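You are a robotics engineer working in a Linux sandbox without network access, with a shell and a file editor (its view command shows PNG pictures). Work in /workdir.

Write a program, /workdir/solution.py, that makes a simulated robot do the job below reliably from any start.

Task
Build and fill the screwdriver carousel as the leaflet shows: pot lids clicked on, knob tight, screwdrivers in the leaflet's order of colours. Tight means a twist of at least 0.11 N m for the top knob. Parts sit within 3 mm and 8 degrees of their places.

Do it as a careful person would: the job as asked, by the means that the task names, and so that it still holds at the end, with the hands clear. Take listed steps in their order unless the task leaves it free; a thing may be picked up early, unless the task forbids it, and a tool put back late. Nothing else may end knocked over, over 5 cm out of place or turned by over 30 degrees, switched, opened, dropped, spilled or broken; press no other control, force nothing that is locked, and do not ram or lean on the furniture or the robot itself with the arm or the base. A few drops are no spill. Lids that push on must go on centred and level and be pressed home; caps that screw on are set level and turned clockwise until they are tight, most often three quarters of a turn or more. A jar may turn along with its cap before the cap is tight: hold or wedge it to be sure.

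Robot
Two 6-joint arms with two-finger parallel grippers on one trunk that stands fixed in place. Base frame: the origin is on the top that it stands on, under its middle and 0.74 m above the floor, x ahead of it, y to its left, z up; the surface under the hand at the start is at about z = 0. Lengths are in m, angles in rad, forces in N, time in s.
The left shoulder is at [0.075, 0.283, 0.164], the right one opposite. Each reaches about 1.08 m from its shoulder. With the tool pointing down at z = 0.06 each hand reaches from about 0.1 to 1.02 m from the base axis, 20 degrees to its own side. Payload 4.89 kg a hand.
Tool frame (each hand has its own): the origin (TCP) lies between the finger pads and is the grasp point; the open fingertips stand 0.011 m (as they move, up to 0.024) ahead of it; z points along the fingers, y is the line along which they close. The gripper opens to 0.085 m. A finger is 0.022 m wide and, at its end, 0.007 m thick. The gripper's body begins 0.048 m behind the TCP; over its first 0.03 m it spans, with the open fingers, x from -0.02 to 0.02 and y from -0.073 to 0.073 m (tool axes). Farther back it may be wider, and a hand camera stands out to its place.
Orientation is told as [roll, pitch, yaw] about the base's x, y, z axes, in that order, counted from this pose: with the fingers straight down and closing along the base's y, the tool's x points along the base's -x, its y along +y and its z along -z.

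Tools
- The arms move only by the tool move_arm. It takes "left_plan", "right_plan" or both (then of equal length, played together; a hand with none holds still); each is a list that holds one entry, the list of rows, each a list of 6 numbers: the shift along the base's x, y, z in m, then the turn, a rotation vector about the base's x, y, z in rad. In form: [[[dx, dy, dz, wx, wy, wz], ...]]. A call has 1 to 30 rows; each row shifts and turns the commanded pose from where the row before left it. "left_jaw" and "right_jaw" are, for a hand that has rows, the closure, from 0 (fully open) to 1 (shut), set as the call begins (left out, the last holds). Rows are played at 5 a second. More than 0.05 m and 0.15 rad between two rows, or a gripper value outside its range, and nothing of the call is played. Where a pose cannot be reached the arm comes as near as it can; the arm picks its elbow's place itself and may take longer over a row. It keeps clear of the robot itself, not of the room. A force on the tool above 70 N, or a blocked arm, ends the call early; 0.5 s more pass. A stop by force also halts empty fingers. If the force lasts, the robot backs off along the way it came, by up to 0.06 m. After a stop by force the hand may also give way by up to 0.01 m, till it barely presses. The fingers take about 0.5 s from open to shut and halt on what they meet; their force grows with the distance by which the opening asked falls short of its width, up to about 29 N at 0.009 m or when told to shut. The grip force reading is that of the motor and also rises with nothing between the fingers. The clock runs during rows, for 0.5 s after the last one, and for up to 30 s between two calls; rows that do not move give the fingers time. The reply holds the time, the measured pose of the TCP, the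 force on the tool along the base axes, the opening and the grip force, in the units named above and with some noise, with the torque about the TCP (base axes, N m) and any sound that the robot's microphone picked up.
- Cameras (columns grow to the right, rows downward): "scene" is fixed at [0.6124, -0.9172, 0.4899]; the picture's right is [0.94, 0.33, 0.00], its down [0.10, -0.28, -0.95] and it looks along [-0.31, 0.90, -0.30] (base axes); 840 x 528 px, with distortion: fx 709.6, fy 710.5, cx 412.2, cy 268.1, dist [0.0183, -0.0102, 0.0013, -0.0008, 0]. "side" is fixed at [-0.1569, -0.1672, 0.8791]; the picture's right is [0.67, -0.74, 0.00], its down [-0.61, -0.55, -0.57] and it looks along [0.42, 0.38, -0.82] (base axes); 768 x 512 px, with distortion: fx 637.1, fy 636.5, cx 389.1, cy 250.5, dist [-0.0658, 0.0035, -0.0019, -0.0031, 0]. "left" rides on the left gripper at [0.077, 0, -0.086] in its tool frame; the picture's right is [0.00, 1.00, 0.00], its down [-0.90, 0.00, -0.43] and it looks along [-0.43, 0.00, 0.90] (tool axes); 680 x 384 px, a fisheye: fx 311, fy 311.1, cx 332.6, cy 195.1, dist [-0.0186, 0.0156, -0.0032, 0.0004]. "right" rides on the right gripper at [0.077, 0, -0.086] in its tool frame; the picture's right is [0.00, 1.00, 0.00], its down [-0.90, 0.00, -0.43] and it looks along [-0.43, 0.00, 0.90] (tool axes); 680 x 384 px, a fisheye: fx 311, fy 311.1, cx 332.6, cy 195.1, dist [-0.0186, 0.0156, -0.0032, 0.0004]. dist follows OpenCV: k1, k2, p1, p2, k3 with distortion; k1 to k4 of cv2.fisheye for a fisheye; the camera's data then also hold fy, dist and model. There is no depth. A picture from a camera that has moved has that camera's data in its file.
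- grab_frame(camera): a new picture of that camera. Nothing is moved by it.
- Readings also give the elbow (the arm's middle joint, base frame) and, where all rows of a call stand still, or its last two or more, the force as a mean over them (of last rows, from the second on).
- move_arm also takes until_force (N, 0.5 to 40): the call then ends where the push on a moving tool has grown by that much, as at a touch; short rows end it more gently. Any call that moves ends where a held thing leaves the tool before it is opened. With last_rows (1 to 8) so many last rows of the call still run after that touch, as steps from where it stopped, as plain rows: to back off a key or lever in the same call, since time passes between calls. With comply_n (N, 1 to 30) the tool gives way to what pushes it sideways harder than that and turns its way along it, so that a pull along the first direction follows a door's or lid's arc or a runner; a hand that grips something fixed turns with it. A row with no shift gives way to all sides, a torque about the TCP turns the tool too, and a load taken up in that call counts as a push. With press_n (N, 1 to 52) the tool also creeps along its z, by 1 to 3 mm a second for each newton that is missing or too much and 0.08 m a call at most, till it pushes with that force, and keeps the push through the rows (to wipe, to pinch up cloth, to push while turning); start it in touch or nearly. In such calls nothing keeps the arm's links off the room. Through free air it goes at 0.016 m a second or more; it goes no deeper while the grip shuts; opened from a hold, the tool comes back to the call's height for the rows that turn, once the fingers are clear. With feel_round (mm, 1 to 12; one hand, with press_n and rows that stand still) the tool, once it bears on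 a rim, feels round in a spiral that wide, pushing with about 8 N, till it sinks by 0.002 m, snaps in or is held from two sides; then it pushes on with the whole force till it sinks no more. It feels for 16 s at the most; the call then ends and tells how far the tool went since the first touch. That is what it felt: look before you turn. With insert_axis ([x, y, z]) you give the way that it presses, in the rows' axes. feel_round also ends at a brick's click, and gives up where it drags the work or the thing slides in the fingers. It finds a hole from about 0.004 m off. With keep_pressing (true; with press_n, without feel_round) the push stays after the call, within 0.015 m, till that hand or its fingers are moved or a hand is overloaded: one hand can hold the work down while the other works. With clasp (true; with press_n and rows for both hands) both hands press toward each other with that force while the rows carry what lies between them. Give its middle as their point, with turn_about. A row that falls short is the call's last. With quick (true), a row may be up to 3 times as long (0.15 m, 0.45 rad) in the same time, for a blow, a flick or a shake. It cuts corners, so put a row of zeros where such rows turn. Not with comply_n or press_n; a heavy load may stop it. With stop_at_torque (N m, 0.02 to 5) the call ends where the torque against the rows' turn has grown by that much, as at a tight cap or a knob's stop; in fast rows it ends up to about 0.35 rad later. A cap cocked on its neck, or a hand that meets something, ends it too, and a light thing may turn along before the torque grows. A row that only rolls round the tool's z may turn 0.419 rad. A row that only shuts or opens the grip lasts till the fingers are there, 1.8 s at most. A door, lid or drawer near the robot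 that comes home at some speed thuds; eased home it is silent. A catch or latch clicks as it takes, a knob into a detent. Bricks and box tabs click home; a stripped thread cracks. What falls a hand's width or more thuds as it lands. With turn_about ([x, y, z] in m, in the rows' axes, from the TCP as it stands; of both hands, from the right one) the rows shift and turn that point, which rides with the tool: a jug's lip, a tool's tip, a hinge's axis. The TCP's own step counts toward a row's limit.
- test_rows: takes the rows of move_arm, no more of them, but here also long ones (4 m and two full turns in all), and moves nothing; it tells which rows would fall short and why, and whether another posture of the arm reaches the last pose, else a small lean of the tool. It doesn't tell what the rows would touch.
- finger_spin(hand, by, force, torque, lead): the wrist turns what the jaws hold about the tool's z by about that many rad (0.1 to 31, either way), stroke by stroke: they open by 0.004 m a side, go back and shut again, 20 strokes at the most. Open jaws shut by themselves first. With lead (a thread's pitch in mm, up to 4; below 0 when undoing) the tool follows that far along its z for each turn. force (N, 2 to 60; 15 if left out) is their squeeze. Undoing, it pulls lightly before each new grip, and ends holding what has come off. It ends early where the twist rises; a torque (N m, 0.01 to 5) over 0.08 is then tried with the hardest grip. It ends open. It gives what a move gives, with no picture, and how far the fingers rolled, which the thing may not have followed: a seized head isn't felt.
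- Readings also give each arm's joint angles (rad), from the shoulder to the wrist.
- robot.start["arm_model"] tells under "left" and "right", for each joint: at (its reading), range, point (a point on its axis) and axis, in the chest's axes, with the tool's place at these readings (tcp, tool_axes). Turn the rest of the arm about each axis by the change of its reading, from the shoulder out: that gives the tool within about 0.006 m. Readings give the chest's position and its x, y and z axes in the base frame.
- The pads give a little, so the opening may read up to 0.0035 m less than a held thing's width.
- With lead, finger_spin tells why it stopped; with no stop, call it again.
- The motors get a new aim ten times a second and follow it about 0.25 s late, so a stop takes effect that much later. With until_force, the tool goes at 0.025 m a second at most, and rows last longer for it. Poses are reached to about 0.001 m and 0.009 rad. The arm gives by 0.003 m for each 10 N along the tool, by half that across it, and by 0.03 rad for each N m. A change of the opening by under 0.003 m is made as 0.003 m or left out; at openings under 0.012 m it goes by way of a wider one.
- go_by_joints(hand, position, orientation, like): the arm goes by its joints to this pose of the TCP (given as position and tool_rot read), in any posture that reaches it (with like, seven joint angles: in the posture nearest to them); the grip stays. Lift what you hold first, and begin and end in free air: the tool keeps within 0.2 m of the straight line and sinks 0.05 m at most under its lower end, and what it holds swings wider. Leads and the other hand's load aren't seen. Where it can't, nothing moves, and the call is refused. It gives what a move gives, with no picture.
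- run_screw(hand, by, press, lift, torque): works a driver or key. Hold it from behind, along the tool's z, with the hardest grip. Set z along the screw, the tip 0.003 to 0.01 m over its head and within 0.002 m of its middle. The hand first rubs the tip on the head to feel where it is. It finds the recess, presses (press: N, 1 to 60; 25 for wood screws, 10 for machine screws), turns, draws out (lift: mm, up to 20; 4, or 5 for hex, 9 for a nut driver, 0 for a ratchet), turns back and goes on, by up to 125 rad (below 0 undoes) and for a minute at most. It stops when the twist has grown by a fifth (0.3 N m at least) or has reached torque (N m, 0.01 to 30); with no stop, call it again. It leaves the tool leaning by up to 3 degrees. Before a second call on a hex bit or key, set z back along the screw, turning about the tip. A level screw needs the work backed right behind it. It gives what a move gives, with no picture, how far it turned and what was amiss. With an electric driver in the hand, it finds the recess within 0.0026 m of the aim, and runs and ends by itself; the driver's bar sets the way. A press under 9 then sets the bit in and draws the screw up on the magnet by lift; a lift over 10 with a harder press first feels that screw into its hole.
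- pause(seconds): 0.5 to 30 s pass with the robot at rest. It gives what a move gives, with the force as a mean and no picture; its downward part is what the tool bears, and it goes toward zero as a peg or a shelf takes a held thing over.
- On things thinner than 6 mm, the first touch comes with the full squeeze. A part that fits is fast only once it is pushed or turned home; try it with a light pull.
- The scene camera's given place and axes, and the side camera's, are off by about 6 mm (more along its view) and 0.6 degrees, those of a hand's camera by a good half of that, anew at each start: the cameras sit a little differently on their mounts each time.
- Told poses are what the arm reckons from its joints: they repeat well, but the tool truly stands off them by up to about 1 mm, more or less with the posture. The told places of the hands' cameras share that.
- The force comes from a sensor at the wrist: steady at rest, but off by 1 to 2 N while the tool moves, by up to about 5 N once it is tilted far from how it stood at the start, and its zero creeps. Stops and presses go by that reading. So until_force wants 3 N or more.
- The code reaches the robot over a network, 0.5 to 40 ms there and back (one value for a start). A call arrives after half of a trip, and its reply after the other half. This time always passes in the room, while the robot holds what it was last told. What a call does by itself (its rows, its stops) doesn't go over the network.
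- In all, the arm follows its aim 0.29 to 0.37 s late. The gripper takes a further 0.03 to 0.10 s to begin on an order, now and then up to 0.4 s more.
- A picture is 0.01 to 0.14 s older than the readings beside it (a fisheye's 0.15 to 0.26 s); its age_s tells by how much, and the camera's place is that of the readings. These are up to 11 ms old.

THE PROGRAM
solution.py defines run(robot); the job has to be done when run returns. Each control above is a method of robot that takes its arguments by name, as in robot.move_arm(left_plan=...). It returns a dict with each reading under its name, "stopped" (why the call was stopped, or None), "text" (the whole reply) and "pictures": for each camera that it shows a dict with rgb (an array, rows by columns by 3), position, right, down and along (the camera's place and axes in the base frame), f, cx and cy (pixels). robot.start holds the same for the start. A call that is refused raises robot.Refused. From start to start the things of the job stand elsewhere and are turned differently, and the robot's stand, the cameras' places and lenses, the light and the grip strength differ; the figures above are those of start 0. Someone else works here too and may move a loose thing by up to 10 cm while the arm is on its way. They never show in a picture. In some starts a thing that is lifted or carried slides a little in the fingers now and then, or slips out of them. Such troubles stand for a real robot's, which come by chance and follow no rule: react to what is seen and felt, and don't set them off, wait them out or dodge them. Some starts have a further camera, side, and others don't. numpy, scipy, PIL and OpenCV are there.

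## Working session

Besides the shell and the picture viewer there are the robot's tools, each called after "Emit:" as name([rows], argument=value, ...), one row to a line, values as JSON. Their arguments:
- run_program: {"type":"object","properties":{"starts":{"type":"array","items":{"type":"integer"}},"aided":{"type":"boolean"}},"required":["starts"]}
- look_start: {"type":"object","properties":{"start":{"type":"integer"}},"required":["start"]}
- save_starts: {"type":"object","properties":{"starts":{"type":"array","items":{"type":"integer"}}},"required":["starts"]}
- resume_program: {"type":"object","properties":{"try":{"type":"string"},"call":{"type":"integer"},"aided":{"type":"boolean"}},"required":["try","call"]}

Start 0 reads:
t: 0.0
left_position: [0.2408, 0.3052, 0.3344]
left_tool_rot: [0.002, 0.001, 0.0]
left_contact_force: [0.0, 0.0, 0.0]
left_wrist_torque: [0.0, 0.0, 0.0]
left_width: 0.0851
left_grip_force: 0.0
left_joint angles: [-0.108, -0.805, 0.0, 2.07, 1.265, 1.573, -0.108]
left_elbow: [-0.244, 0.3799, 0.4589]
right_position: [0.3849, 0.055, 0.2938]
right_tool_rot: [0.002, -0.002, 0.0]
right_contact_force: [0.0, 0.0, 0.0]
right_wrist_torque: [0.0, 0.0, 0.0]
right_width: 0.0851
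right_grip_force: 0.0
right_joint angles: [0.737, 0.166, 0.0, 1.527, 1.695, 1.571, 0.737]
right_elbow: [0.1071, -0.3679, 0.583]
chest position: [-0.0, -0.0001, 0.164]
chest axes: [[1.0, -0.0002, 0.0], [0.0002, 1.0, 0.0], [0.0, 0.0, 1.0]]
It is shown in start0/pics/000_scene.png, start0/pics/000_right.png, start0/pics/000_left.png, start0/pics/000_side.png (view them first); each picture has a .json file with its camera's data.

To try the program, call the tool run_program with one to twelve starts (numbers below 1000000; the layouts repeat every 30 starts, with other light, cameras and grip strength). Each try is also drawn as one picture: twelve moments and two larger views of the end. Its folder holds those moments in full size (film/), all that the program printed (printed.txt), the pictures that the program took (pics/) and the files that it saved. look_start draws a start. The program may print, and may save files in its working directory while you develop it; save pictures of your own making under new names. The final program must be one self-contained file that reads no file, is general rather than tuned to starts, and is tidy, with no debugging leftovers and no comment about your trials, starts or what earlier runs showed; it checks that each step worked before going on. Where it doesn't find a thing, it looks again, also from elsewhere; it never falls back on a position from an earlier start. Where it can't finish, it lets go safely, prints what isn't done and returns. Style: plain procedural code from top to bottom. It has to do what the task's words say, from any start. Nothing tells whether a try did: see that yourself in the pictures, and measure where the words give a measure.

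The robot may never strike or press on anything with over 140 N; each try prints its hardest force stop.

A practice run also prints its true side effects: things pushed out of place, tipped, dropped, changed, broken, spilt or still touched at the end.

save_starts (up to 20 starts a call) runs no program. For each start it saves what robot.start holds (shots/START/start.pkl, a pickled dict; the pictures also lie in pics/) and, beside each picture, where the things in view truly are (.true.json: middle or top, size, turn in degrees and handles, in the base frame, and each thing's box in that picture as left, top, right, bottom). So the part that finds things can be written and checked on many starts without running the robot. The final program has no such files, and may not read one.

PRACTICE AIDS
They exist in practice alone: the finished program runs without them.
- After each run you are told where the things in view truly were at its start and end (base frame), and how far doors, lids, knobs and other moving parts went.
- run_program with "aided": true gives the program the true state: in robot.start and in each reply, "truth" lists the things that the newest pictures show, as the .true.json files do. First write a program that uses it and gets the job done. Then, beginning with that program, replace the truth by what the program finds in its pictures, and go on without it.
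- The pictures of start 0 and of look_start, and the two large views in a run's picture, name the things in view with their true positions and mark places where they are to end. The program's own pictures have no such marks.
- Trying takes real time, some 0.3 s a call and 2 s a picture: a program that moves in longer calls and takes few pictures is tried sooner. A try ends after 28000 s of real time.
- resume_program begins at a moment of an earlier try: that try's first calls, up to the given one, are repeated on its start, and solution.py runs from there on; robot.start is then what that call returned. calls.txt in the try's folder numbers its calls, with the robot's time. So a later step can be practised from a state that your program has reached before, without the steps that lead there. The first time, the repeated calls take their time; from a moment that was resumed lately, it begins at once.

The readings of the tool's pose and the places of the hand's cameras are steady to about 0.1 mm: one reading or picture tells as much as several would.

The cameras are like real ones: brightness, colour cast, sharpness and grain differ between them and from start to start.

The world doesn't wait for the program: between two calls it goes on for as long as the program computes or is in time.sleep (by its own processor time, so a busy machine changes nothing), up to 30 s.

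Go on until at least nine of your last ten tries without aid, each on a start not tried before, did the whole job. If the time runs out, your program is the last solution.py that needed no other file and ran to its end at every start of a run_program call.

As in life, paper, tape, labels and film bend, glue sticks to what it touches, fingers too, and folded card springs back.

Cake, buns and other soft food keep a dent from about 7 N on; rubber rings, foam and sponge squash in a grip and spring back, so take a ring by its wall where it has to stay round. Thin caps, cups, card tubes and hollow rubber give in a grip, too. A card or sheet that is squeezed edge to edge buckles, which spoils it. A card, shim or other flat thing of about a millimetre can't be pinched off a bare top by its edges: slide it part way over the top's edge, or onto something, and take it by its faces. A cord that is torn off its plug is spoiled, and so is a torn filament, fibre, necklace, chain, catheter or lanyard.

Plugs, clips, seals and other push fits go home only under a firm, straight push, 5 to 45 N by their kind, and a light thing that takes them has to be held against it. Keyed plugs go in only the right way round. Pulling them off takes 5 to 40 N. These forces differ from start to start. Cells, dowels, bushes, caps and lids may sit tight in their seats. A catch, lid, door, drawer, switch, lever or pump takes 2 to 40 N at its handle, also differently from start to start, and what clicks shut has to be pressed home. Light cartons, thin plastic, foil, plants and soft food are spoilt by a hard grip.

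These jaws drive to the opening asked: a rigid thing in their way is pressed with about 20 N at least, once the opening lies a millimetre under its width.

```bash
cd /workdir; ls -laR . | head -60; cat start0/pics/*.json; nproc; free -g; python3 -c "import cv2, numpy, scipy; print(cv2.__version__, numpy.__version__, scipy.__version__)"; python3 --version
```

```text
.:
total 16
drwxr-xr-x  4 agent agent 4096 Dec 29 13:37 .
drwxr-xr-x 22 root  root  4096 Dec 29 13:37 ..
drwxr-xr-x  2 agent agent 4096 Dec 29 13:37 pics
drwxr-xr-x  3 agent agent 4096 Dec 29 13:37 start0

./pics:
total 8
drwxr-xr-x 2 agent agent 4096 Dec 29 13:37 .
drwxr-xr-x 4 agent agent 4096 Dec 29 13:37 ..

./start0:
total 12
drwxr-xr-x 3 agent agent 4096 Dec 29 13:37 .
drwxr-xr-x 4 agent agent 4096 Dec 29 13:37 ..
drwxr-xr-x 2 agent agent 4096 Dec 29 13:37 pics

./start0/pics:
total 2004
drwxr-xr-x 2 agent agent   4096 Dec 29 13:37 .
drwxr-xr-x 3 agent agent   4096 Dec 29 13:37 ..
-rw-r--r-- 1 agent agent    272 Jan  1  1970 000_left.json
-rw-r--r-- 1 agent agent 380251 Jan  1  1970 000_left.png
-rw-r--r-- 1 agent agent    270 Jan  1  1970 000_right.json
-rw-r--r-- 1 agent agent 438989 Jan  1  1970 000_right.png
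-rw-r--r-- 1 agent agent    274 Jan  1  1970 000_scene.json
-rw-r--r-- 1 agent agent 588590 Jan  1  1970 000_scene.png
-rw-r--r-- 1 agent agent    280 Jan  1  1970 000_side.json
-rw-r--r-- 1 agent agent 612083 Jan  1  1970 000_side.png
{"position": [0.1637, 0.3056, 0.4198], "right": [0.0003, 1.0, 0.0017], "down": [0.9031, -0.0011, 0.4295], "along": [0.4295, 0.0013, -0.9031], "f": 311.0, "cx": 332.6, "cy": 195.1, "fy": 311.1, "dist": [-0.0186, 0.0156, -0.0032, 0.0004], "model": "fisheye", "age_s": 0.195}{"position": [0.3072, 0.055, 0.3802], "right": [0.0009, 1.0, 0.001], "down": [0.9023, -0.0012, 0.4313], "along": [0.4313, 0.0005, -0.9023], "f": 311.0, "cx": 332.6, "cy": 195.1, "fy": 311.1, "dist": [-0.0186, 0.0156, -0.0032, 0.0004], "model": "fisheye", "age_s": 0.197}{"position": [0.6124, -0.9172, 0.4899], "right": [0.9448, 0.3276, 0.0], "down": [0.0983, -0.2835, -0.9539], "along": [-0.3125, 0.9013, -0.3], "f": 709.6, "cx": 412.2, "cy": 268.1, "fy": 710.5, "dist": [0.0183, -0.0102, 0.0013, -0.0008, 0], "model": "radial", "age_s": 0.032}{"position": [-0.1569, -0.1672, 0.8791], "right": [0.6699, -0.7424, 0.0], "down": [-0.6098, -0.5502, -0.5705], "along": [0.4236, 0.3822, -0.8213], "f": 637.1, "cx": 389.1, "cy": 250.5, "fy": 636.5, "dist": [-0.0658, 0.0035, -0.0019, -0.0031, 0], "model": "radial", "age_s": 0.055}2
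               total        used        free      shared  buff/cache   available
Mem:               3           0           3           0           0           3
Swap:              0           0           0
4.12.0 2.3.5 1.16.1
Python 3.13.15
```

View /workdir/start0/pics/000_scene.png

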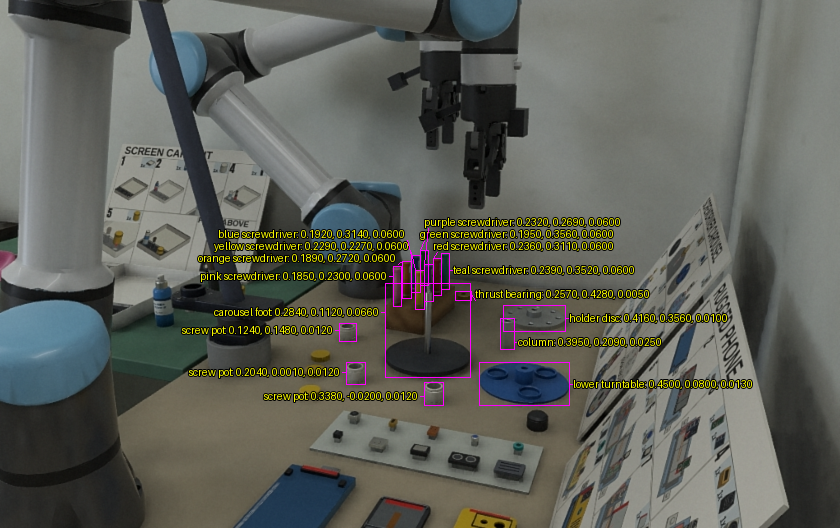

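View /workdir/start0/pics/000_right.png

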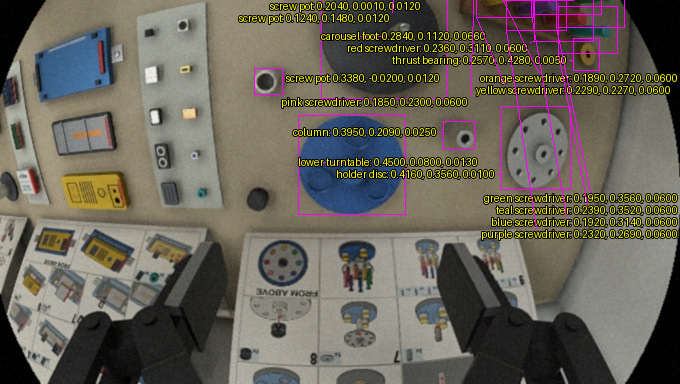

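View /workdir/start0/pics/000_left.png

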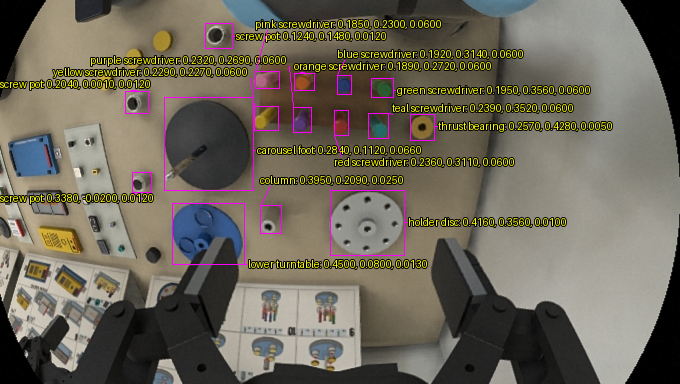

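View /workdir/start0/pics/000_side.png

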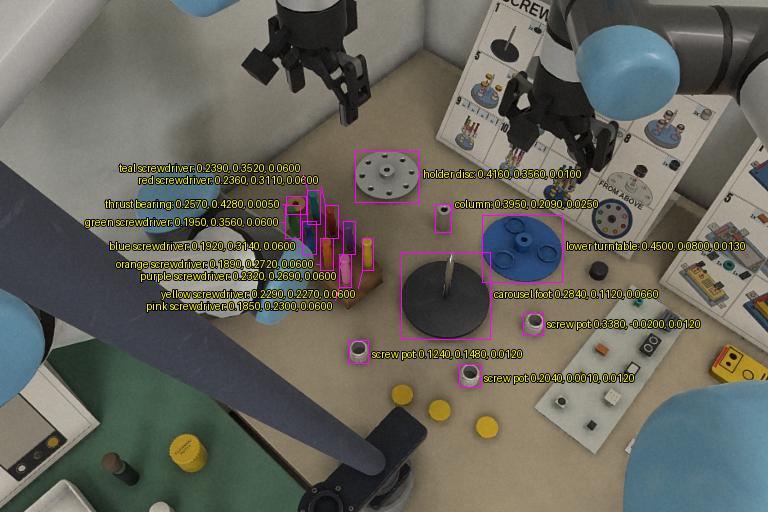

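Emit:
save_starts(starts=[0,1,2,3,4,5,6,7,8,9,10,11,12,13,14,15,16,17,18,19])

```text
shots/0: start.pkl, pics/000_scene.true.json, pics/000_right.true.json, pics/000_left.true.json, pics/000_side.true.json
shots/1: start.pkl, pics/000_scene.true.json, pics/000_right.true.json, pics/000_left.true.json, pics/000_side.true.json
shots/2: start.pkl, pics/000_scene.true.json, pics/000_right.true.json, pics/000_left.true.json, pics/000_side.true.json
shots/3: start.pkl, pics/000_scene.true.json, pics/000_right.true.json, pics/000_left.true.json, pics/000_side.true.json
shots/4: start.pkl, pics/000_scene.true.json, pics/000_right.true.json, pics/000_left.true.json, pics/000_side.true.json
shots/5: start.pkl, pics/000_scene.true.json, pics/000_right.true.json, pics/000_left.true.json, pics/000_side.true.json
shots/6: start.pkl, pics/000_scene.true.json, pics/000_right.true.json, pics/000_left.true.json, pics/000_side.true.json
shots/7: start.pkl, pics/000_scene.true.json, pics/000_right.true.json, pics/000_left.true.json, pics/000_side.true.json
shots/8: start.pkl, pics/000_scene.true.json, pics/000_right.true.json, pics/000_left.true.json, pics/000_side.true.json
shots/9: start.pkl, pics/000_scene.true.json, pics/000_right.true.json, pics/000_left.true.json, pics/000_side.true.json
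shots/10: start.pkl, pics/000_scene.true.json, pics/000_right.true.json, pics/000_left.true.json, pics/000_side.true.json
shots/11: start.pkl, pics/000_scene.true.json, pics/000_right.true.json, pics/000_left.true.json, pics/000_side.true.json
shots/12: start.pkl, pics/000_scene.true.json, pics/000_right.true.json, pics/000_left.true.json, pics/000_side.true.json
shots/13: start.pkl, pics/000_scene.true.json, pics/000_right.true.json, pics/000_left.true.json, pics/000_side.true.json
shots/14: start.pkl, pics/000_scene.true.json, pics/000_right.true.json, pics/000_left.true.json, pics/000_side.true.json
shots/15: start.pkl, pics/000_scene.true.json, pics/000_right.true.json, pics/000_left.true.json, pics/000_side.true.json
shots/16: start.pkl, pics/000_scene.true.json, pics/000_right.true.json, pics/000_left.true.json, pics/000_side.true.json
shots/17: start.pkl, pics/000_scene.true.json, pics/000_right.true.json, pics/000_left.true.json, pics/000_side.true.json
shots/18: start.pkl, pics/000_scene.true.json, pics/000_right.true.json, pics/000_left.true.json, pics/000_side.true.json
shots/19: start.pkl, pics/000_scene.true.json, pics/000_right.true.json, pics/000_left.true.json, pics/000_side.true.json
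```

Emit:
save_starts(starts=[20,21,22,23,24,25,26,27,28,29])

```text
shots/20: start.pkl, pics/000_scene.true.json, pics/000_right.true.json, pics/000_left.true.json, pics/000_side.true.json
shots/21: start.pkl, pics/000_scene.true.json, pics/000_right.true.json, pics/000_left.true.json, pics/000_side.true.json
shots/22: start.pkl, pics/000_scene.true.json, pics/000_right.true.json, pics/000_left.true.json, pics/000_side.true.json
shots/23: start.pkl, pics/000_scene.true.json, pics/000_right.true.json, pics/000_left.true.json, pics/000_side.true.json
shots/24: start.pkl, pics/000_scene.true.json, pics/000_right.true.json, pics/000_left.true.json, pics/000_side.true.json
shots/25: start.pkl, pics/000_scene.true.json, pics/000_right.true.json, pics/000_left.true.json, pics/000_side.true.json
shots/26: start.pkl, pics/000_scene.true.json, pics/000_right.true.json, pics/000_left.true.json, pics/000_side.true.json
shots/27: start.pkl, pics/000_scene.true.json, pics/000_right.true.json, pics/000_left.true.json, pics/000_side.true.json
shots/28: start.pkl, pics/000_scene.true.json, pics/000_right.true.json, pics/000_left.true.json, pics/000_side.true.json
shots/29: start.pkl, pics/000_scene.true.json, pics/000_right.true.json, pics/000_left.true.json, pics/000_side.true.json
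```

```bash
cd /workdir; ls -R shots/0; cat shots/0/pics/000_left.true.json; echo; python3 -c "
import pickle
s=pickle.load(open('shots/0/start.pkl','rb'))
for k,v in s.items():
    if k=='pictures':
        for c,p in v.items(): print(c,{a:(b if a!='rgb' else b.shape) for a,b in p.items()})
    else: print(k,':',v)
"
```

```text
shots/0:
pics
start.pkl

shots/0/pics:
000_left.json
000_left.png
000_left.true.json
000_right.json
000_right.png
000_right.true.json
000_scene.json
000_scene.png
000_scene.true.json
000_side.json
000_side.png
000_side.true.json
{"time_s": 0.0, "things": [{"name": "carousel foot", "centre": [0.284, 0.112, 0.066], "size": [0.14, 0.14, 0.132], "yaw": -91.0, "tilt": 0, "foot_top_z": [0.0, 0.132], "box": [164, 97, 253, 190]}, {"name": "thrust bearing", "centre": [0.257, 0.428, 0.005], "size": [0.034, 0.034, 0.009], "yaw": -68.0, "tilt": 0, "foot_top_z": [0.0, 0.009], "box": [410, 114, 434, 140]}, {"name": "lower turntable", "centre": [0.45, 0.08, 0.013], "size": [0.136, 0.136, 0.026], "yaw": -98.0, "tilt": 0, "foot_top_z": [0.0, 0.026], "box": [172, 203, 244, 264]}, {"name": "screw pot", "centre": [0.204, 0.001, 0.012], "size": [0.028, 0.028, 0.024], "yaw": -152.0, "tilt": 0, "foot_top_z": [0.0, 0.024], "box": [125, 91, 148, 113]}, {"name": "screw pot", "centre": [0.124, 0.148, 0.012], "size": [0.028, 0.028, 0.024], "yaw": 164.0, "tilt": 0, "foot_top_z": [0.0, 0.024], "box": [205, 23, 232, 48]}, {"name": "screw pot", "centre": [0.338, -0.02, 0.012], "size": [0.028, 0.028, 0.024], "yaw": 102.0, "tilt": 0, "foot_top_z": [0.0, 0.024], "box": [132, 172, 151, 192]}, {"name": "column", "centre": [0.395, 0.209, 0.025], "size": [0.022, 0.022, 0.049], "yaw": -65.0, "tilt": 0, "foot_top_z": [0.0, 0.049], "box": [260, 205, 281, 233]}, {"name": "holder disc",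 "centre": [0.416, 0.356, 0.01], "size": [0.116, 0.116, 0.02], "yaw": 137.0, "tilt": 0, "foot_top_z": [0.0, 0.02], "box": [330, 190, 404, 255]}, {"name": "red screwdriver", "centre": [0.236, 0.311, 0.06], "size": [0.015, 0.015, 0.108], "yaw": -94.0, "tilt": 0, "foot_top_z": [0.006, 0.114], "box": [334, 110, 348, 135]}, {"name": "orange screwdriver", "centre": [0.189, 0.272, 0.06], "size": [0.015, 0.015, 0.108], "yaw": -94.0, "tilt": 0, "foot_top_z": [0.006, 0.114], "box": [294, 73, 314, 90]}, {"name": "yellow screwdriver", "centre": [0.229, 0.227, 0.06], "size": [0.015, 0.015, 0.108], "yaw": -94.0, "tilt": 0, "foot_top_z": [0.006, 0.114], "box": [254, 106, 278, 130]}, {"name": "green screwdriver", "centre": [0.195, 0.356, 0.06], "size": [0.015, 0.015, 0.108], "yaw": -94.0, "tilt": 0, "foot_top_z": [0.006, 0.114], "box": [371, 78, 393, 97]}, {"name": "teal screwdriver", "centre": [0.239, 0.352, 0.06], "size": [0.015, 0.015, 0.108], "yaw": -94.0, "tilt": 0, "foot_top_z": [0.006, 0.114], "box": [368, 113, 388, 138]}, {"name": "blue screwdriver", "centre": [0.192, 0.314, 0.06], "size": [0.015, 0.015, 0.108], "yaw": -94.0, "tilt": 0, "foot_top_z": [0.006, 0.114], "box": [337, 75, 351, 94]}, {"name": "purple screwdriver", "centre": [0.232, 0.269, 0.06], "size": [0.015, 0.015, 0.108], "yaw": -94.0, "tilt": 0, "foot_top_z": [0.006, 0.114], "box": [293, 107, 311, 132]}, {"name": "pink screwdriver", "centre": [0.185, 0.23, 0.06], "size": [0.015, 0.015, 0.108], "yaw": -94.0, "tilt": 0, "foot_top_z": [0.006, 0.114], "box": [255, 71, 279, 88]}]}
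stopped : None
text : t: 0.0
left_position: [0.2408, 0.3052, 0.3344]
left_tool_rot: [0.002, 0.001, 0.0]
left_contact_force: [0.0, 0.0, 0.0]
left_wrist_torque: [0.0, 0.0, 0.0]
left_width: 0.0851
left_grip_force: 0.0
left_joint angles: [-0.108, -0.805, 0.0, 2.07, 1.265, 1.573, -0.108]
left_elbow: [-0.244, 0.3799, 0.4589]
right_position: [0.3849, 0.055, 0.2938]
right_tool_rot: [0.002, -0.002, 0.0]
right_contact_force: [0.0, 0.0, 0.0]
right_wrist_torque: [0.0, 0.0, 0.0]
right_width: 0.0851
right_grip_force: 0.0
right_joint angles: [0.737, 0.166, 0.0, 1.527, 1.695, 1.571, 0.737]
right_elbow: [0.1071, -0.3679, 0.583]
chest position: [-0.0, -0.0001, 0.164]
chest axes: [[1.0, -0.0002, 0.0], [0.0002, 1.0, 0.0], [0.0, 0.0, 1.0]]
t : 0.0
left_position : [0.2408, 0.3052, 0.3344]
left_tool_rot : [0.002, 0.001, 0.0]
left_contact_force : [0.0, 0.0, 0.0]
left_wrist_torque : [0.0, 0.0, 0.0]
left_width : 0.0851
left_grip_force : 0.0
left_joint angles : [-0.108, -0.805, 0.0, 2.07, 1.265, 1.573, -0.108]
left_elbow : [-0.244, 0.3799, 0.4589]
right_position : [0.3849, 0.055, 0.2938]
right_tool_rot : [0.002, -0.002, 0.0]
right_contact_force : [0.0, 0.0, 0.0]
right_wrist_torque : [0.0, 0.0, 0.0]
right_width : 0.0851
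right_grip_force : 0.0
right_joint angles : [0.737, 0.166, 0.0, 1.527, 1.695, 1.571, 0.737]
right_elbow : [0.1071, -0.3679, 0.583]
chest position : [-0.0, -0.0001, 0.164]
chest axes : [[1.0, -0.0002, 0.0], [0.0002, 1.0, 0.0], [0.0, 0.0, 1.0]]
scene {'position': array([ 0.6124, -0.9172,  0.4899]), 'right': array([0.9448, 0.3276, 0.    ]), 'down': array([ 0.0983, -0.2835, -0.9539]), 'along': array([-0.3125,  0.9013, -0.3   ]), 'f': 709.6, 'cx': 412.2, 'cy': 268.1, 'fy': 710.5, 'dist': array([ 0.0183, -0.0102,  0.0013, -0.0008,  0.    ]), 'model': 'radial', 'age_s': 0.032, 'rgb': (528, 840, 3)}
right {'position': array([0.3072, 0.055 , 0.3802]), 'right': array([9.e-04, 1.e+00, 1.e-03]), 'down': array([ 0.9023, -0.0012,  0.4313]), 'along': array([ 4.313e-01,  5.000e-04, -9.023e-01]), 'f': 311.0, 'cx': 332.6, 'cy': 195.1, 'fy': 311.1, 'dist': array([-0.0186,  0.0156, -0.0032,  0.0004]), 'model': 'fisheye', 'age_s': 0.197, 'rgb': (384, 680, 3)}
left {'position': array([0.1637, 0.3056, 0.4198]), 'right': array([3.0e-04, 1.0e+00, 1.7e-03]), 'down': array([ 0.9031, -0.0011,  0.4295]), 'along': array([ 0.4295,  0.0013, -0.9031]), 'f': 311.0, 'cx': 332.6, 'cy': 195.1, 'fy': 311.1, 'dist': array([-0.0186,  0.0156, -0.0032,  0.0004]), 'model': 'fisheye', 'age_s': 0.195, 'rgb': (384, 680, 3)}
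side {'position': array([-0.1569, -0.1672,  0.8791]), 'right': array([ 0.6699, -0.7424,  0.    ]), 'down': array([-0.6098, -0.5502, -0.5705]), 'along': array([ 0.4236,  0.3822, -0.8213]), 'f': 637.1, 'cx': 389.1, 'cy': 250.5, 'fy': 636.5, 'dist': array([-0.0658,  0.0035, -0.0019, -0.0031,  0.    ]), 'model': 'radial', 'age_s': 0.055, 'rgb': (512, 768, 3)}
arm_model : {'left': {'at': [-0.10786, -0.80512, 0.0, 2.07066, 1.26501, 1.57254, -0.10821], 'range': [[-2.96706, 2.96706], [-1.65806, 1.95477], [0.0, 0.0], [0.03491, 2.86234], [-1.15192, 4.76475], [-2.96706, 2.96706], [-3.05433, 3.05433]], 'point': [[0.06, 0.42, 0.0], [0.0749, 0.2828, 0.0], [0.0749, 0.2828, 0.0], [-0.2439, 0.38, 0.2946], [0.1278, 0.4203, 0.4124], [0.1415, 0.294, 0.4124], [0.2409, 0.305, 0.3124]], 'axis': [[0.0, 0.0, -1.0], [-0.1077, 0.9942, 0.0], [0.0, 0.0, 0.0], [-0.1077, 0.9942, 0.0], [0.1077, -0.9942, 0.0], [0.9942, 0.1077, -0.0004], [0.0006, -0.0016, 1.0]], 'slides': [False, False, False, False, False, False, False], 'tcp': [0.2408, 0.3052, 0.1703], 'tool_axes': [[-1.0, 0.0003, 0.0006], [0.0003, 1.0, 0.0016], [-0.0006, 0.0016, -1.0]]}, 'right': {'at': [0.73618, 0.16581, 0.0, 1.52664, 1.69402, 1.5708, 0.7367], 'range': [[-2.96706, 2.96706], [-1.65806, 1.95477], [0.0, 0.0], [0.03491, 2.86234], [-1.15192, 4.76475], [-2.96706, 2.96706], [-3.05433, 3.05433]], 'point': [[0.06, -0.42, 0.0], [-0.0327, -0.3177, 0.0], [-0.0327, -0.3177, 0.0], [0.1073, -0.3677, 0.4192], [0.3956, -0.1064, 0.3716], [0.3104, -0.0123, 0.3716], [0.3846, 0.0549, 0.2718]], 'axis': [[0.0, 0.0, 1.0], [-0.6714, 0.7411, 0.0], [0.0, 0.0, 0.0], [-0.6714, 0.7411, 0.0], [0.6714, -0.7411, 0.0], [-0.7411, -0.6714, -0.0016], [0.0012, 0.001, -1.0]], 'slides': [False, False, False, False, False, False, False], 'tcp': [0.3848, 0.0551, 0.1297], 'tool_axes':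 [[-1.0, 0.0006, -0.0012], [0.0006, 1.0, 0.001], [0.0012, 0.001, -1.0]]}}
```

```bash
cd /workdir; mkdir -p v; cat > sheet.py <<'E'
import sys, cv2, numpy as np
def sheet(paths, out, cols=3, w=660, labels=None):
    ims=[]
    for i,p in enumerate(paths):
        im=cv2.imread(p) if isinstance(p,str) else p
        if im is None: im=np.zeros((384,680,3),np.uint8)
        im=cv2.resize(im,(w,int(im.shape[0]*w/im.shape[1])),interpolation=cv2.INTER_AREA if w<im.shape[1] else cv2.INTER_CUBIC)
        t=labels[i] if labels else (p[-28:] if isinstance(p,str) else str(i))
        cv2.putText(im,t,(4,14),0,0.5,(0,255,255),1)
        ims.append(im)
    h=max(i.shape[0] for i in ims)
    ims=[np.pad(i,((0,h-i.shape[0]),(0,0),(0,0))) for i in ims]
    while len(ims)%cols: ims.append(np.zeros_like(ims[0]))
    cv2.imwrite(out,np.vstack([np.hstack(ims[i:i+cols]) for i in range(0,len(ims),cols)]))
if __name__=='__main__':
    sheet(sys.argv[4:],sys.argv[1],int(sys.argv[2]),int(sys.argv[3]))
E
python3 sheet.py v/a.png 3 660 shots/{1,2,3,4,5,6,7,8,9}/pics/000_side.png
python3 sheet.py v/b.png 3 660 shots/{1,2,3,4,5,6,7,8,9}/pics/000_scene.png
python3 - <<'E'
import json,glob,pickle
for s in range(30):
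    st=pickle.load(open(f'/workdir/shots/{s}/start.pkl','rb'))
    T={}
    for f in glob.glob(f'/workdir/shots/{s}/pics/*.true.json'):
        for t in json.load(open(f))['things']:
            T[(t['name'],tuple(t['centre']))]=t
    print(s, list(st['pictures']), st['left_position'], st['right_position'], st['chest position'], st['pictures']['scene']['position'])
    print('   ', '; '.join(f"{k[0]} {k[1][0]:.2f},{k[1][1]:.2f}" for k in sorted(T) if 'screwdriver' not in k[0] or 'red' in k[0]))
E
```

```text
0 ['scene', 'right', 'left', 'side'] [0.2408, 0.3052, 0.3344] [0.3849, 0.055, 0.2938] [-0.0, -0.0001, 0.164] [ 0.6124 -0.9172  0.4899]
    carousel foot 0.28,0.11; column 0.40,0.21; holder disc 0.42,0.36; lower turntable 0.45,0.08; red screwdriver 0.24,0.31; screw pot 0.12,0.15; screw pot 0.20,0.00; screw pot 0.34,-0.02; thrust bearing 0.26,0.43
1 ['scene', 'right', 'left', 'side'] [0.3062, 0.3621, 0.2911] [0.4712, 0.0556, 0.2715] [0.0001, 0.0, 0.164] [ 0.0198 -0.5387  0.4591]
    carousel foot 0.29,0.10; column 0.33,-0.02; holder disc 0.46,0.41; lower turntable 0.45,0.07; red screwdriver 0.28,0.31; screw pot 0.16,-0.03; screw pot 0.21,-0.03; screw pot 0.51,-0.05; thrust bearing 0.37,0.23
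2 ['scene', 'right', 'left', 'side'] [0.2266, 0.3157, 0.263] [0.4664, 0.0894, 0.3121] [0.0001, 0.0002, 0.1641] [ 0.1518 -0.6002  0.4532]
    carousel foot 0.28,0.12; column 0.38,0.18; holder disc 0.39,0.40; lower turntable 0.44,0.06; red screwdriver 0.25,0.33; screw pot 0.16,0.18; screw pot 0.22,-0.04; screw pot 0.33,-0.01; thrust bearing 0.47,0.29
3 ['scene', 'right', 'left', 'side'] [0.2381, 0.3066, 0.2937] [0.3884, 0.0048, 0.3416] [0.0001, 0.0001, 0.1639] [ 0.1383 -0.6228  0.3228]
    carousel foot 0.27,0.12; column 0.51,-0.03; holder disc 0.35,0.34; lower turntable 0.45,0.08; red screwdriver 0.24,0.31; screw pot 0.16,-0.07; screw pot 0.31,-0.02; screw pot 0.32,0.23; thrust bearing 0.25,-0.04
4 ['scene', 'right', 'left', 'side'] [0.6538, 0.282, 0.2719] [0.4744, 0.0084, 0.2484] [-0.0001, 0.0001, 0.164] [ 0.0877 -0.6196  0.3564]
    carousel foot 0.22,0.01; column 0.22,0.14; holder disc 0.43,0.37; lower turntable 0.43,0.09; red screwdriver 0.22,0.33; screw pot 0.15,0.19; screw pot 0.29,0.17; screw pot 0.38,0.20; thrust bearing 0.30,0.31
5 ['scene', 'right', 'left', 'side'] [0.2822, 0.3819, 0.3359] [0.4746, 0.0037, 0.27] [-0.0002, -0.0001, 0.164] [ 0.1571 -0.6295  0.4137]
    carousel foot 0.28,0.11; column 0.46,-0.00; holder disc 0.44,0.28; lower turntable 0.45,0.10; red screwdriver 0.28,0.32; screw pot 0.13,0.12; screw pot 0.21,-0.03; screw pot 0.38,-0.04; thrust bearing 0.31,0.42
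6 ['scene', 'right', 'left', 'side'] [0.2977, 0.3704, 0.2583] [0.4744, 0.0159, 0.2564] [-0.0001, -0.0001, 0.1641] [ 0.0257 -0.6214  0.4377]
    carousel foot 0.28,0.12; column 0.54,-0.08; holder disc 0.42,0.36; lower turntable 0.45,0.07; red screwdriver 0.28,0.37; screw pot 0.14,0.10; screw pot 0.21,-0.05; screw pot 0.34,-0.01; thrust bearing 0.04,0.14
7 ['scene', 'right', 'left', 'side'] [0.3282, 0.3425, 0.2589] [0.3876, 0.0305, 0.3213] [-0.0002, -0.0001, 0.164] [-0.014  -0.5871  0.4976]
    carousel foot 0.28,0.12; column 0.41,0.25; holder disc 0.37,0.42; lower turntable 0.44,0.06; red screwdriver 0.24,0.35; screw pot 0.09,0.09; screw pot 0.12,0.21; screw pot 0.26,-0.03; thrust bearing 0.34,0.22
8 ['scene', 'right', 'left', 'side'] [0.2863, 0.3792, 0.2584] [0.4746, 0.0017, 0.2545] [-0.0001, 0.0001, 0.164] [ 0.185  -0.5677  0.5036]
    carousel foot 0.28,0.12; column 0.34,0.00; holder disc 0.42,0.33; lower turntable 0.44,0.08; red screwdriver 0.28,0.30; screw pot 0.13,0.18; screw pot 0.14,-0.01; screw pot 0.21,-0.03; thrust bearing 0.08,0.12
9 ['scene', 'right', 'left', 'side'] [0.2485, 0.2985, 0.2585] [0.4689, 0.0743, 0.2731] [-0.0001, -0.0, 0.1639] [ 0.033  -0.581   0.4436]
    carousel foot 0.28,0.12; column 0.49,-0.05; holder disc 0.36,0.40; lower turntable 0.44,0.06; red screwdriver 0.24,0.35; screw pot 0.13,0.12; screw pot 0.17,0.04; screw pot 0.42,0.26; thrust bearing 0.43,-0.06
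10 ['scene', 'right', 'left', 'side'] [0.2843, 0.3804, 0.2848] [0.4663, 0.0888, 0.3123] [-0.0001, -0.0001, 0.1639] [ 0.0447 -0.6052  0.446 ]
    carousel foot 0.27,0.13; column 0.50,-0.06; holder disc 0.43,0.36; lower turntable 0.46,0.08; red screwdriver 0.29,0.33; screw pot 0.15,0.08; screw pot 0.16,0.21; screw pot 0.24,-0.02; thrust bearing 0.06,0.29
11 ['scene', 'right', 'left', 'side'] [0.2102, 0.3263, 0.3196] [0.4697, 0.0679, 0.2456] [-0.0, -0.0001, 0.1639] [ 0.014  -0.6674  0.4951]
    carousel foot 0.27,0.12; column 0.56,-0.10; holder disc 0.44,0.32; lower turntable 0.44,0.02; red screwdriver 0.26,0.35; screw pot 0.11,0.09; screw pot 0.11,0.01; screw pot 0.46,0.21; thrust bearing 0.27,0.45
12 ['scene', 'right', 'left', 'side'] [0.3281, 0.3431, 0.345] [0.4672, 0.0856, 0.3081] [0.0, -0.0, 0.164] [ 0.0008 -0.6299  0.4827]
    carousel foot 0.28,0.12; column 0.31,-0.01; holder disc 0.43,0.35; lower turntable 0.46,0.06; red screwdriver 0.24,0.34; screw pot 0.08,-0.06; screw pot 0.23,-0.03; screw pot 0.40,-0.06; thrust bearing 0.36,0.22
13 ['scene', 'right', 'left', 'side'] [0.6525, 0.2822, 0.2719] [0.474, 0.023, 0.3102] [-0.0001, -0.0, 0.164] [ 0.1079 -0.6615  0.3886]
    carousel foot 0.29,0.13; column 0.49,-0.05; holder disc 0.35,0.33; lower turntable 0.46,0.08; red screwdriver 0.17,0.21; screw pot 0.10,-0.09; screw pot 0.17,-0.03; screw pot 0.39,-0.03; thrust bearing 0.48,0.32
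14 ['scene', 'right', 'left', 'side'] [0.2567, 0.2917, 0.2569] [0.3854, 0.0486, 0.3227] [-0.0, 0.0001, 0.1641] [ 0.0579 -0.5424  0.504 ]
    carousel foot 0.27,0.18; column 0.54,-0.03; holder disc 0.40,0.34; lower turntable 0.44,0.11; red screwdriver 0.23,0.38; screw pot 0.12,0.11; screw pot 0.12,-0.01; screw pot 0.28,0.02; thrust bearing 0.30,0.47
15 ['scene', 'right', 'left', 'side'] [0.3187, 0.3516, 0.3002] [0.3841, 0.0569, 0.2967] [0.0001, -0.0001, 0.164] [ 0.6025 -0.5598  0.3143]
    carousel foot 0.28,0.10; column 0.29,-0.01; holder disc 0.45,0.36; lower turntable 0.46,0.10; red screwdriver 0.27,0.34; screw pot 0.12,0.00; screw pot 0.23,-0.05; screw pot 0.39,-0.05; thrust bearing 0.13,0.10
16 ['scene', 'right', 'left', 'side'] [0.2394, 0.3059, 0.2608] [0.3851, 0.0542, 0.2983] [0.0001, -0.0, 0.1641] [ 0.424  -0.8995  0.5858]
    carousel foot 0.23,0.11; column 0.36,-0.04; holder disc 0.39,0.39; lower turntable 0.39,0.06; red screwdriver 0.23,0.34; screw pot 0.15,-0.06; screw pot 0.30,0.24; screw pot 0.36,0.23; thrust bearing 0.42,0.23
17 ['scene', 'right', 'left', 'side'] [0.2422, 0.3031, 0.2579] [0.4743, 0.0161, 0.2993] [0.0, 0.0001, 0.1641] [ 0.3994 -0.8596  0.5318]
    carousel foot 0.22,0.17; column 0.45,0.00; holder disc 0.37,0.40; lower turntable 0.39,0.13; red screwdriver 0.23,0.39; screw pot 0.09,0.05; screw pot 0.26,0.00; screw pot 0.33,0.02; thrust bearing 0.10,0.17
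18 ['scene', 'right', 'left', 'side'] [0.2847, 0.3798, 0.2962] [0.4671, 0.0828, 0.342] [0.0, -0.0, 0.1642] [ 0.5147 -0.5285  0.4337]
    carousel foot 0.28,0.12; column 0.35,-0.00; holder disc 0.44,0.34; lower turntable 0.45,0.09; red screwdriver 0.34,0.33; screw pot 0.09,0.00; screw pot 0.12,0.10; screw pot 0.30,-0.04; thrust bearing 0.49,0.21
19 ['scene', 'right', 'left', 'side'] [0.2771, 0.3853, 0.3438] [0.4713, 0.0555, 0.2882] [-0.0, -0.0001, 0.1641] [ 0.0629 -0.6263  0.4141]
    carousel foot 0.28,0.12; column 0.07,0.10; holder disc 0.45,0.38; lower turntable 0.44,0.11; red screwdriver 0.27,0.34; screw pot 0.08,0.04; screw pot 0.13,0.06; screw pot 0.21,-0.02; thrust bearing 0.13,0.12
20 ['scene', 'right', 'left', 'side'] [0.2849, 0.3804, 0.3075] [0.3885, 0.0047, 0.3498] [-0.0001, 0.0, 0.164] [ 0.1552 -0.581   0.4122]
    carousel foot 0.28,0.12; column 0.52,0.16; holder disc 0.45,0.28; lower turntable 0.44,0.06; red screwdriver 0.26,0.32; screw pot 0.09,-0.01; screw pot 0.15,-0.09; screw pot 0.34,-0.02; thrust bearing 0.19,0.43
21 ['scene', 'right', 'left', 'side'] [0.3273, 0.3437, 0.2469] [0.3883, 0.0178, 0.3303] [0.0001, -0.0, 0.1641] [ 0.5015 -0.6055  0.3173]
    carousel foot 0.28,0.12; column 0.46,0.17; holder disc 0.41,0.29; lower turntable 0.46,0.07; red screwdriver 0.29,0.31; screw pot 0.20,-0.06; screw pot 0.27,-0.03; screw pot 0.42,-0.05; thrust bearing 0.21,0.43
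22 ['scene', 'right', 'left', 'side'] [0.4804, 0.5026, 0.2562] [0.4674, 0.0855, 0.2745] [0.0001, -0.0001, 0.1641] [ 0.601  -0.4404  0.4788]
    carousel foot 0.28,0.20; column 0.47,0.04; holder disc 0.38,0.51; lower turntable 0.45,0.16; red screwdriver 0.26,0.45; screw pot 0.05,0.13; screw pot 0.09,0.23; screw pot 0.33,0.06; thrust bearing 0.48,0.36
23 ['scene', 'right', 'left', 'side'] [0.3192, 0.3521, 0.3436] [0.4747, 0.0192, 0.2767] [-0.0, -0.0001, 0.1641] [ 0.2881 -0.9966  0.5493]
    carousel foot 0.22,0.12; column 0.56,-0.10; holder disc 0.41,0.43; lower turntable 0.45,0.06; red screwdriver 0.29,0.32; screw pot 0.20,-0.06; screw pot 0.34,0.05; screw pot 0.40,0.17; thrust bearing 0.43,0.24
24 ['scene', 'right', 'left', 'side'] [0.2712, 0.3897, 0.2651] [0.472, 0.049, 0.2852] [-0.0001, 0.0, 0.1639] [-0.0234 -0.9037  0.6826]
    carousel foot 0.29,0.10; column 0.40,0.16; holder disc 0.43,0.37; lower turntable 0.45,0.03; red screwdriver 0.28,0.30; screw pot 0.10,0.01; screw pot 0.15,0.01; screw pot 0.32,-0.01; thrust bearing 0.04,0.21
25 ['scene', 'right', 'left', 'side'] [0.2163, 0.323, 0.3291] [0.4746, 0.0161, 0.2464] [0.0001, -0.0, 0.164] [ 0.5458 -0.5897  0.4274]
    carousel foot 0.28,0.12; column 0.32,-0.06; holder disc 0.38,0.34; lower turntable 0.45,0.04; red screwdriver 0.23,0.35; screw pot 0.08,0.09; screw pot 0.09,-0.01; screw pot 0.31,0.23; thrust bearing 0.27,-0.03
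26 ['scene', 'right', 'left', 'side'] [0.2804, 0.3833, 0.2431] [0.4695, 0.0712, 0.2545] [-0.0, -0.0, 0.164] [ 0.1911 -0.5984  0.3668]
    carousel foot 0.28,0.10; column 0.08,0.07; holder disc 0.43,0.39; lower turntable 0.45,0.06; red screwdriver 0.31,0.32; screw pot 0.09,0.01; screw pot 0.16,-0.10; screw pot 0.39,0.26; thrust bearing 0.21,0.44
27 ['scene', 'right', 'left', 'side'] [0.2803, 0.3831, 0.2776] [0.4745, 0.007, 0.3383] [0.0001, 0.0, 0.1639] [ 0.2326 -0.6208  0.5353]
    carousel foot 0.27,0.10; column 0.46,0.25; holder disc 0.37,0.35; lower turntable 0.44,0.06; red screwdriver 0.25,0.34; screw pot 0.08,0.03; screw pot 0.37,-0.04; screw pot 0.49,-0.04; thrust bearing 0.50,0.30
28 ['scene', 'right', 'left', 'side'] [0.3206, 0.3505, 0.2548] [0.466, 0.0918, 0.3004] [-0.0, -0.0001, 0.164] [ 0.5284 -0.5692  0.3592]
    carousel foot 0.26,0.10; column 0.49,-0.06; holder disc 0.42,0.36; lower turntable 0.42,0.07; red screwdriver 0.27,0.32; screw pot 0.24,-0.04; screw pot 0.31,-0.06; screw pot 0.32,-0.01; thrust bearing 0.34,0.24
29 ['scene', 'right', 'left', 'side'] [0.303, 0.3654, 0.2421] [0.3881, 0.0214, 0.3462] [-0.0, -0.0001, 0.1639] [ 0.008  -0.6071  0.441 ]
    carousel foot 0.28,0.12; column 0.21,0.01; holder disc 0.36,0.34; lower turntable 0.45,0.07; red screwdriver 0.26,0.35; screw pot 0.10,0.16; screw pot 0.14,0.27; screw pot 0.33,0.00; thrust bearing 0.43,0.19
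```

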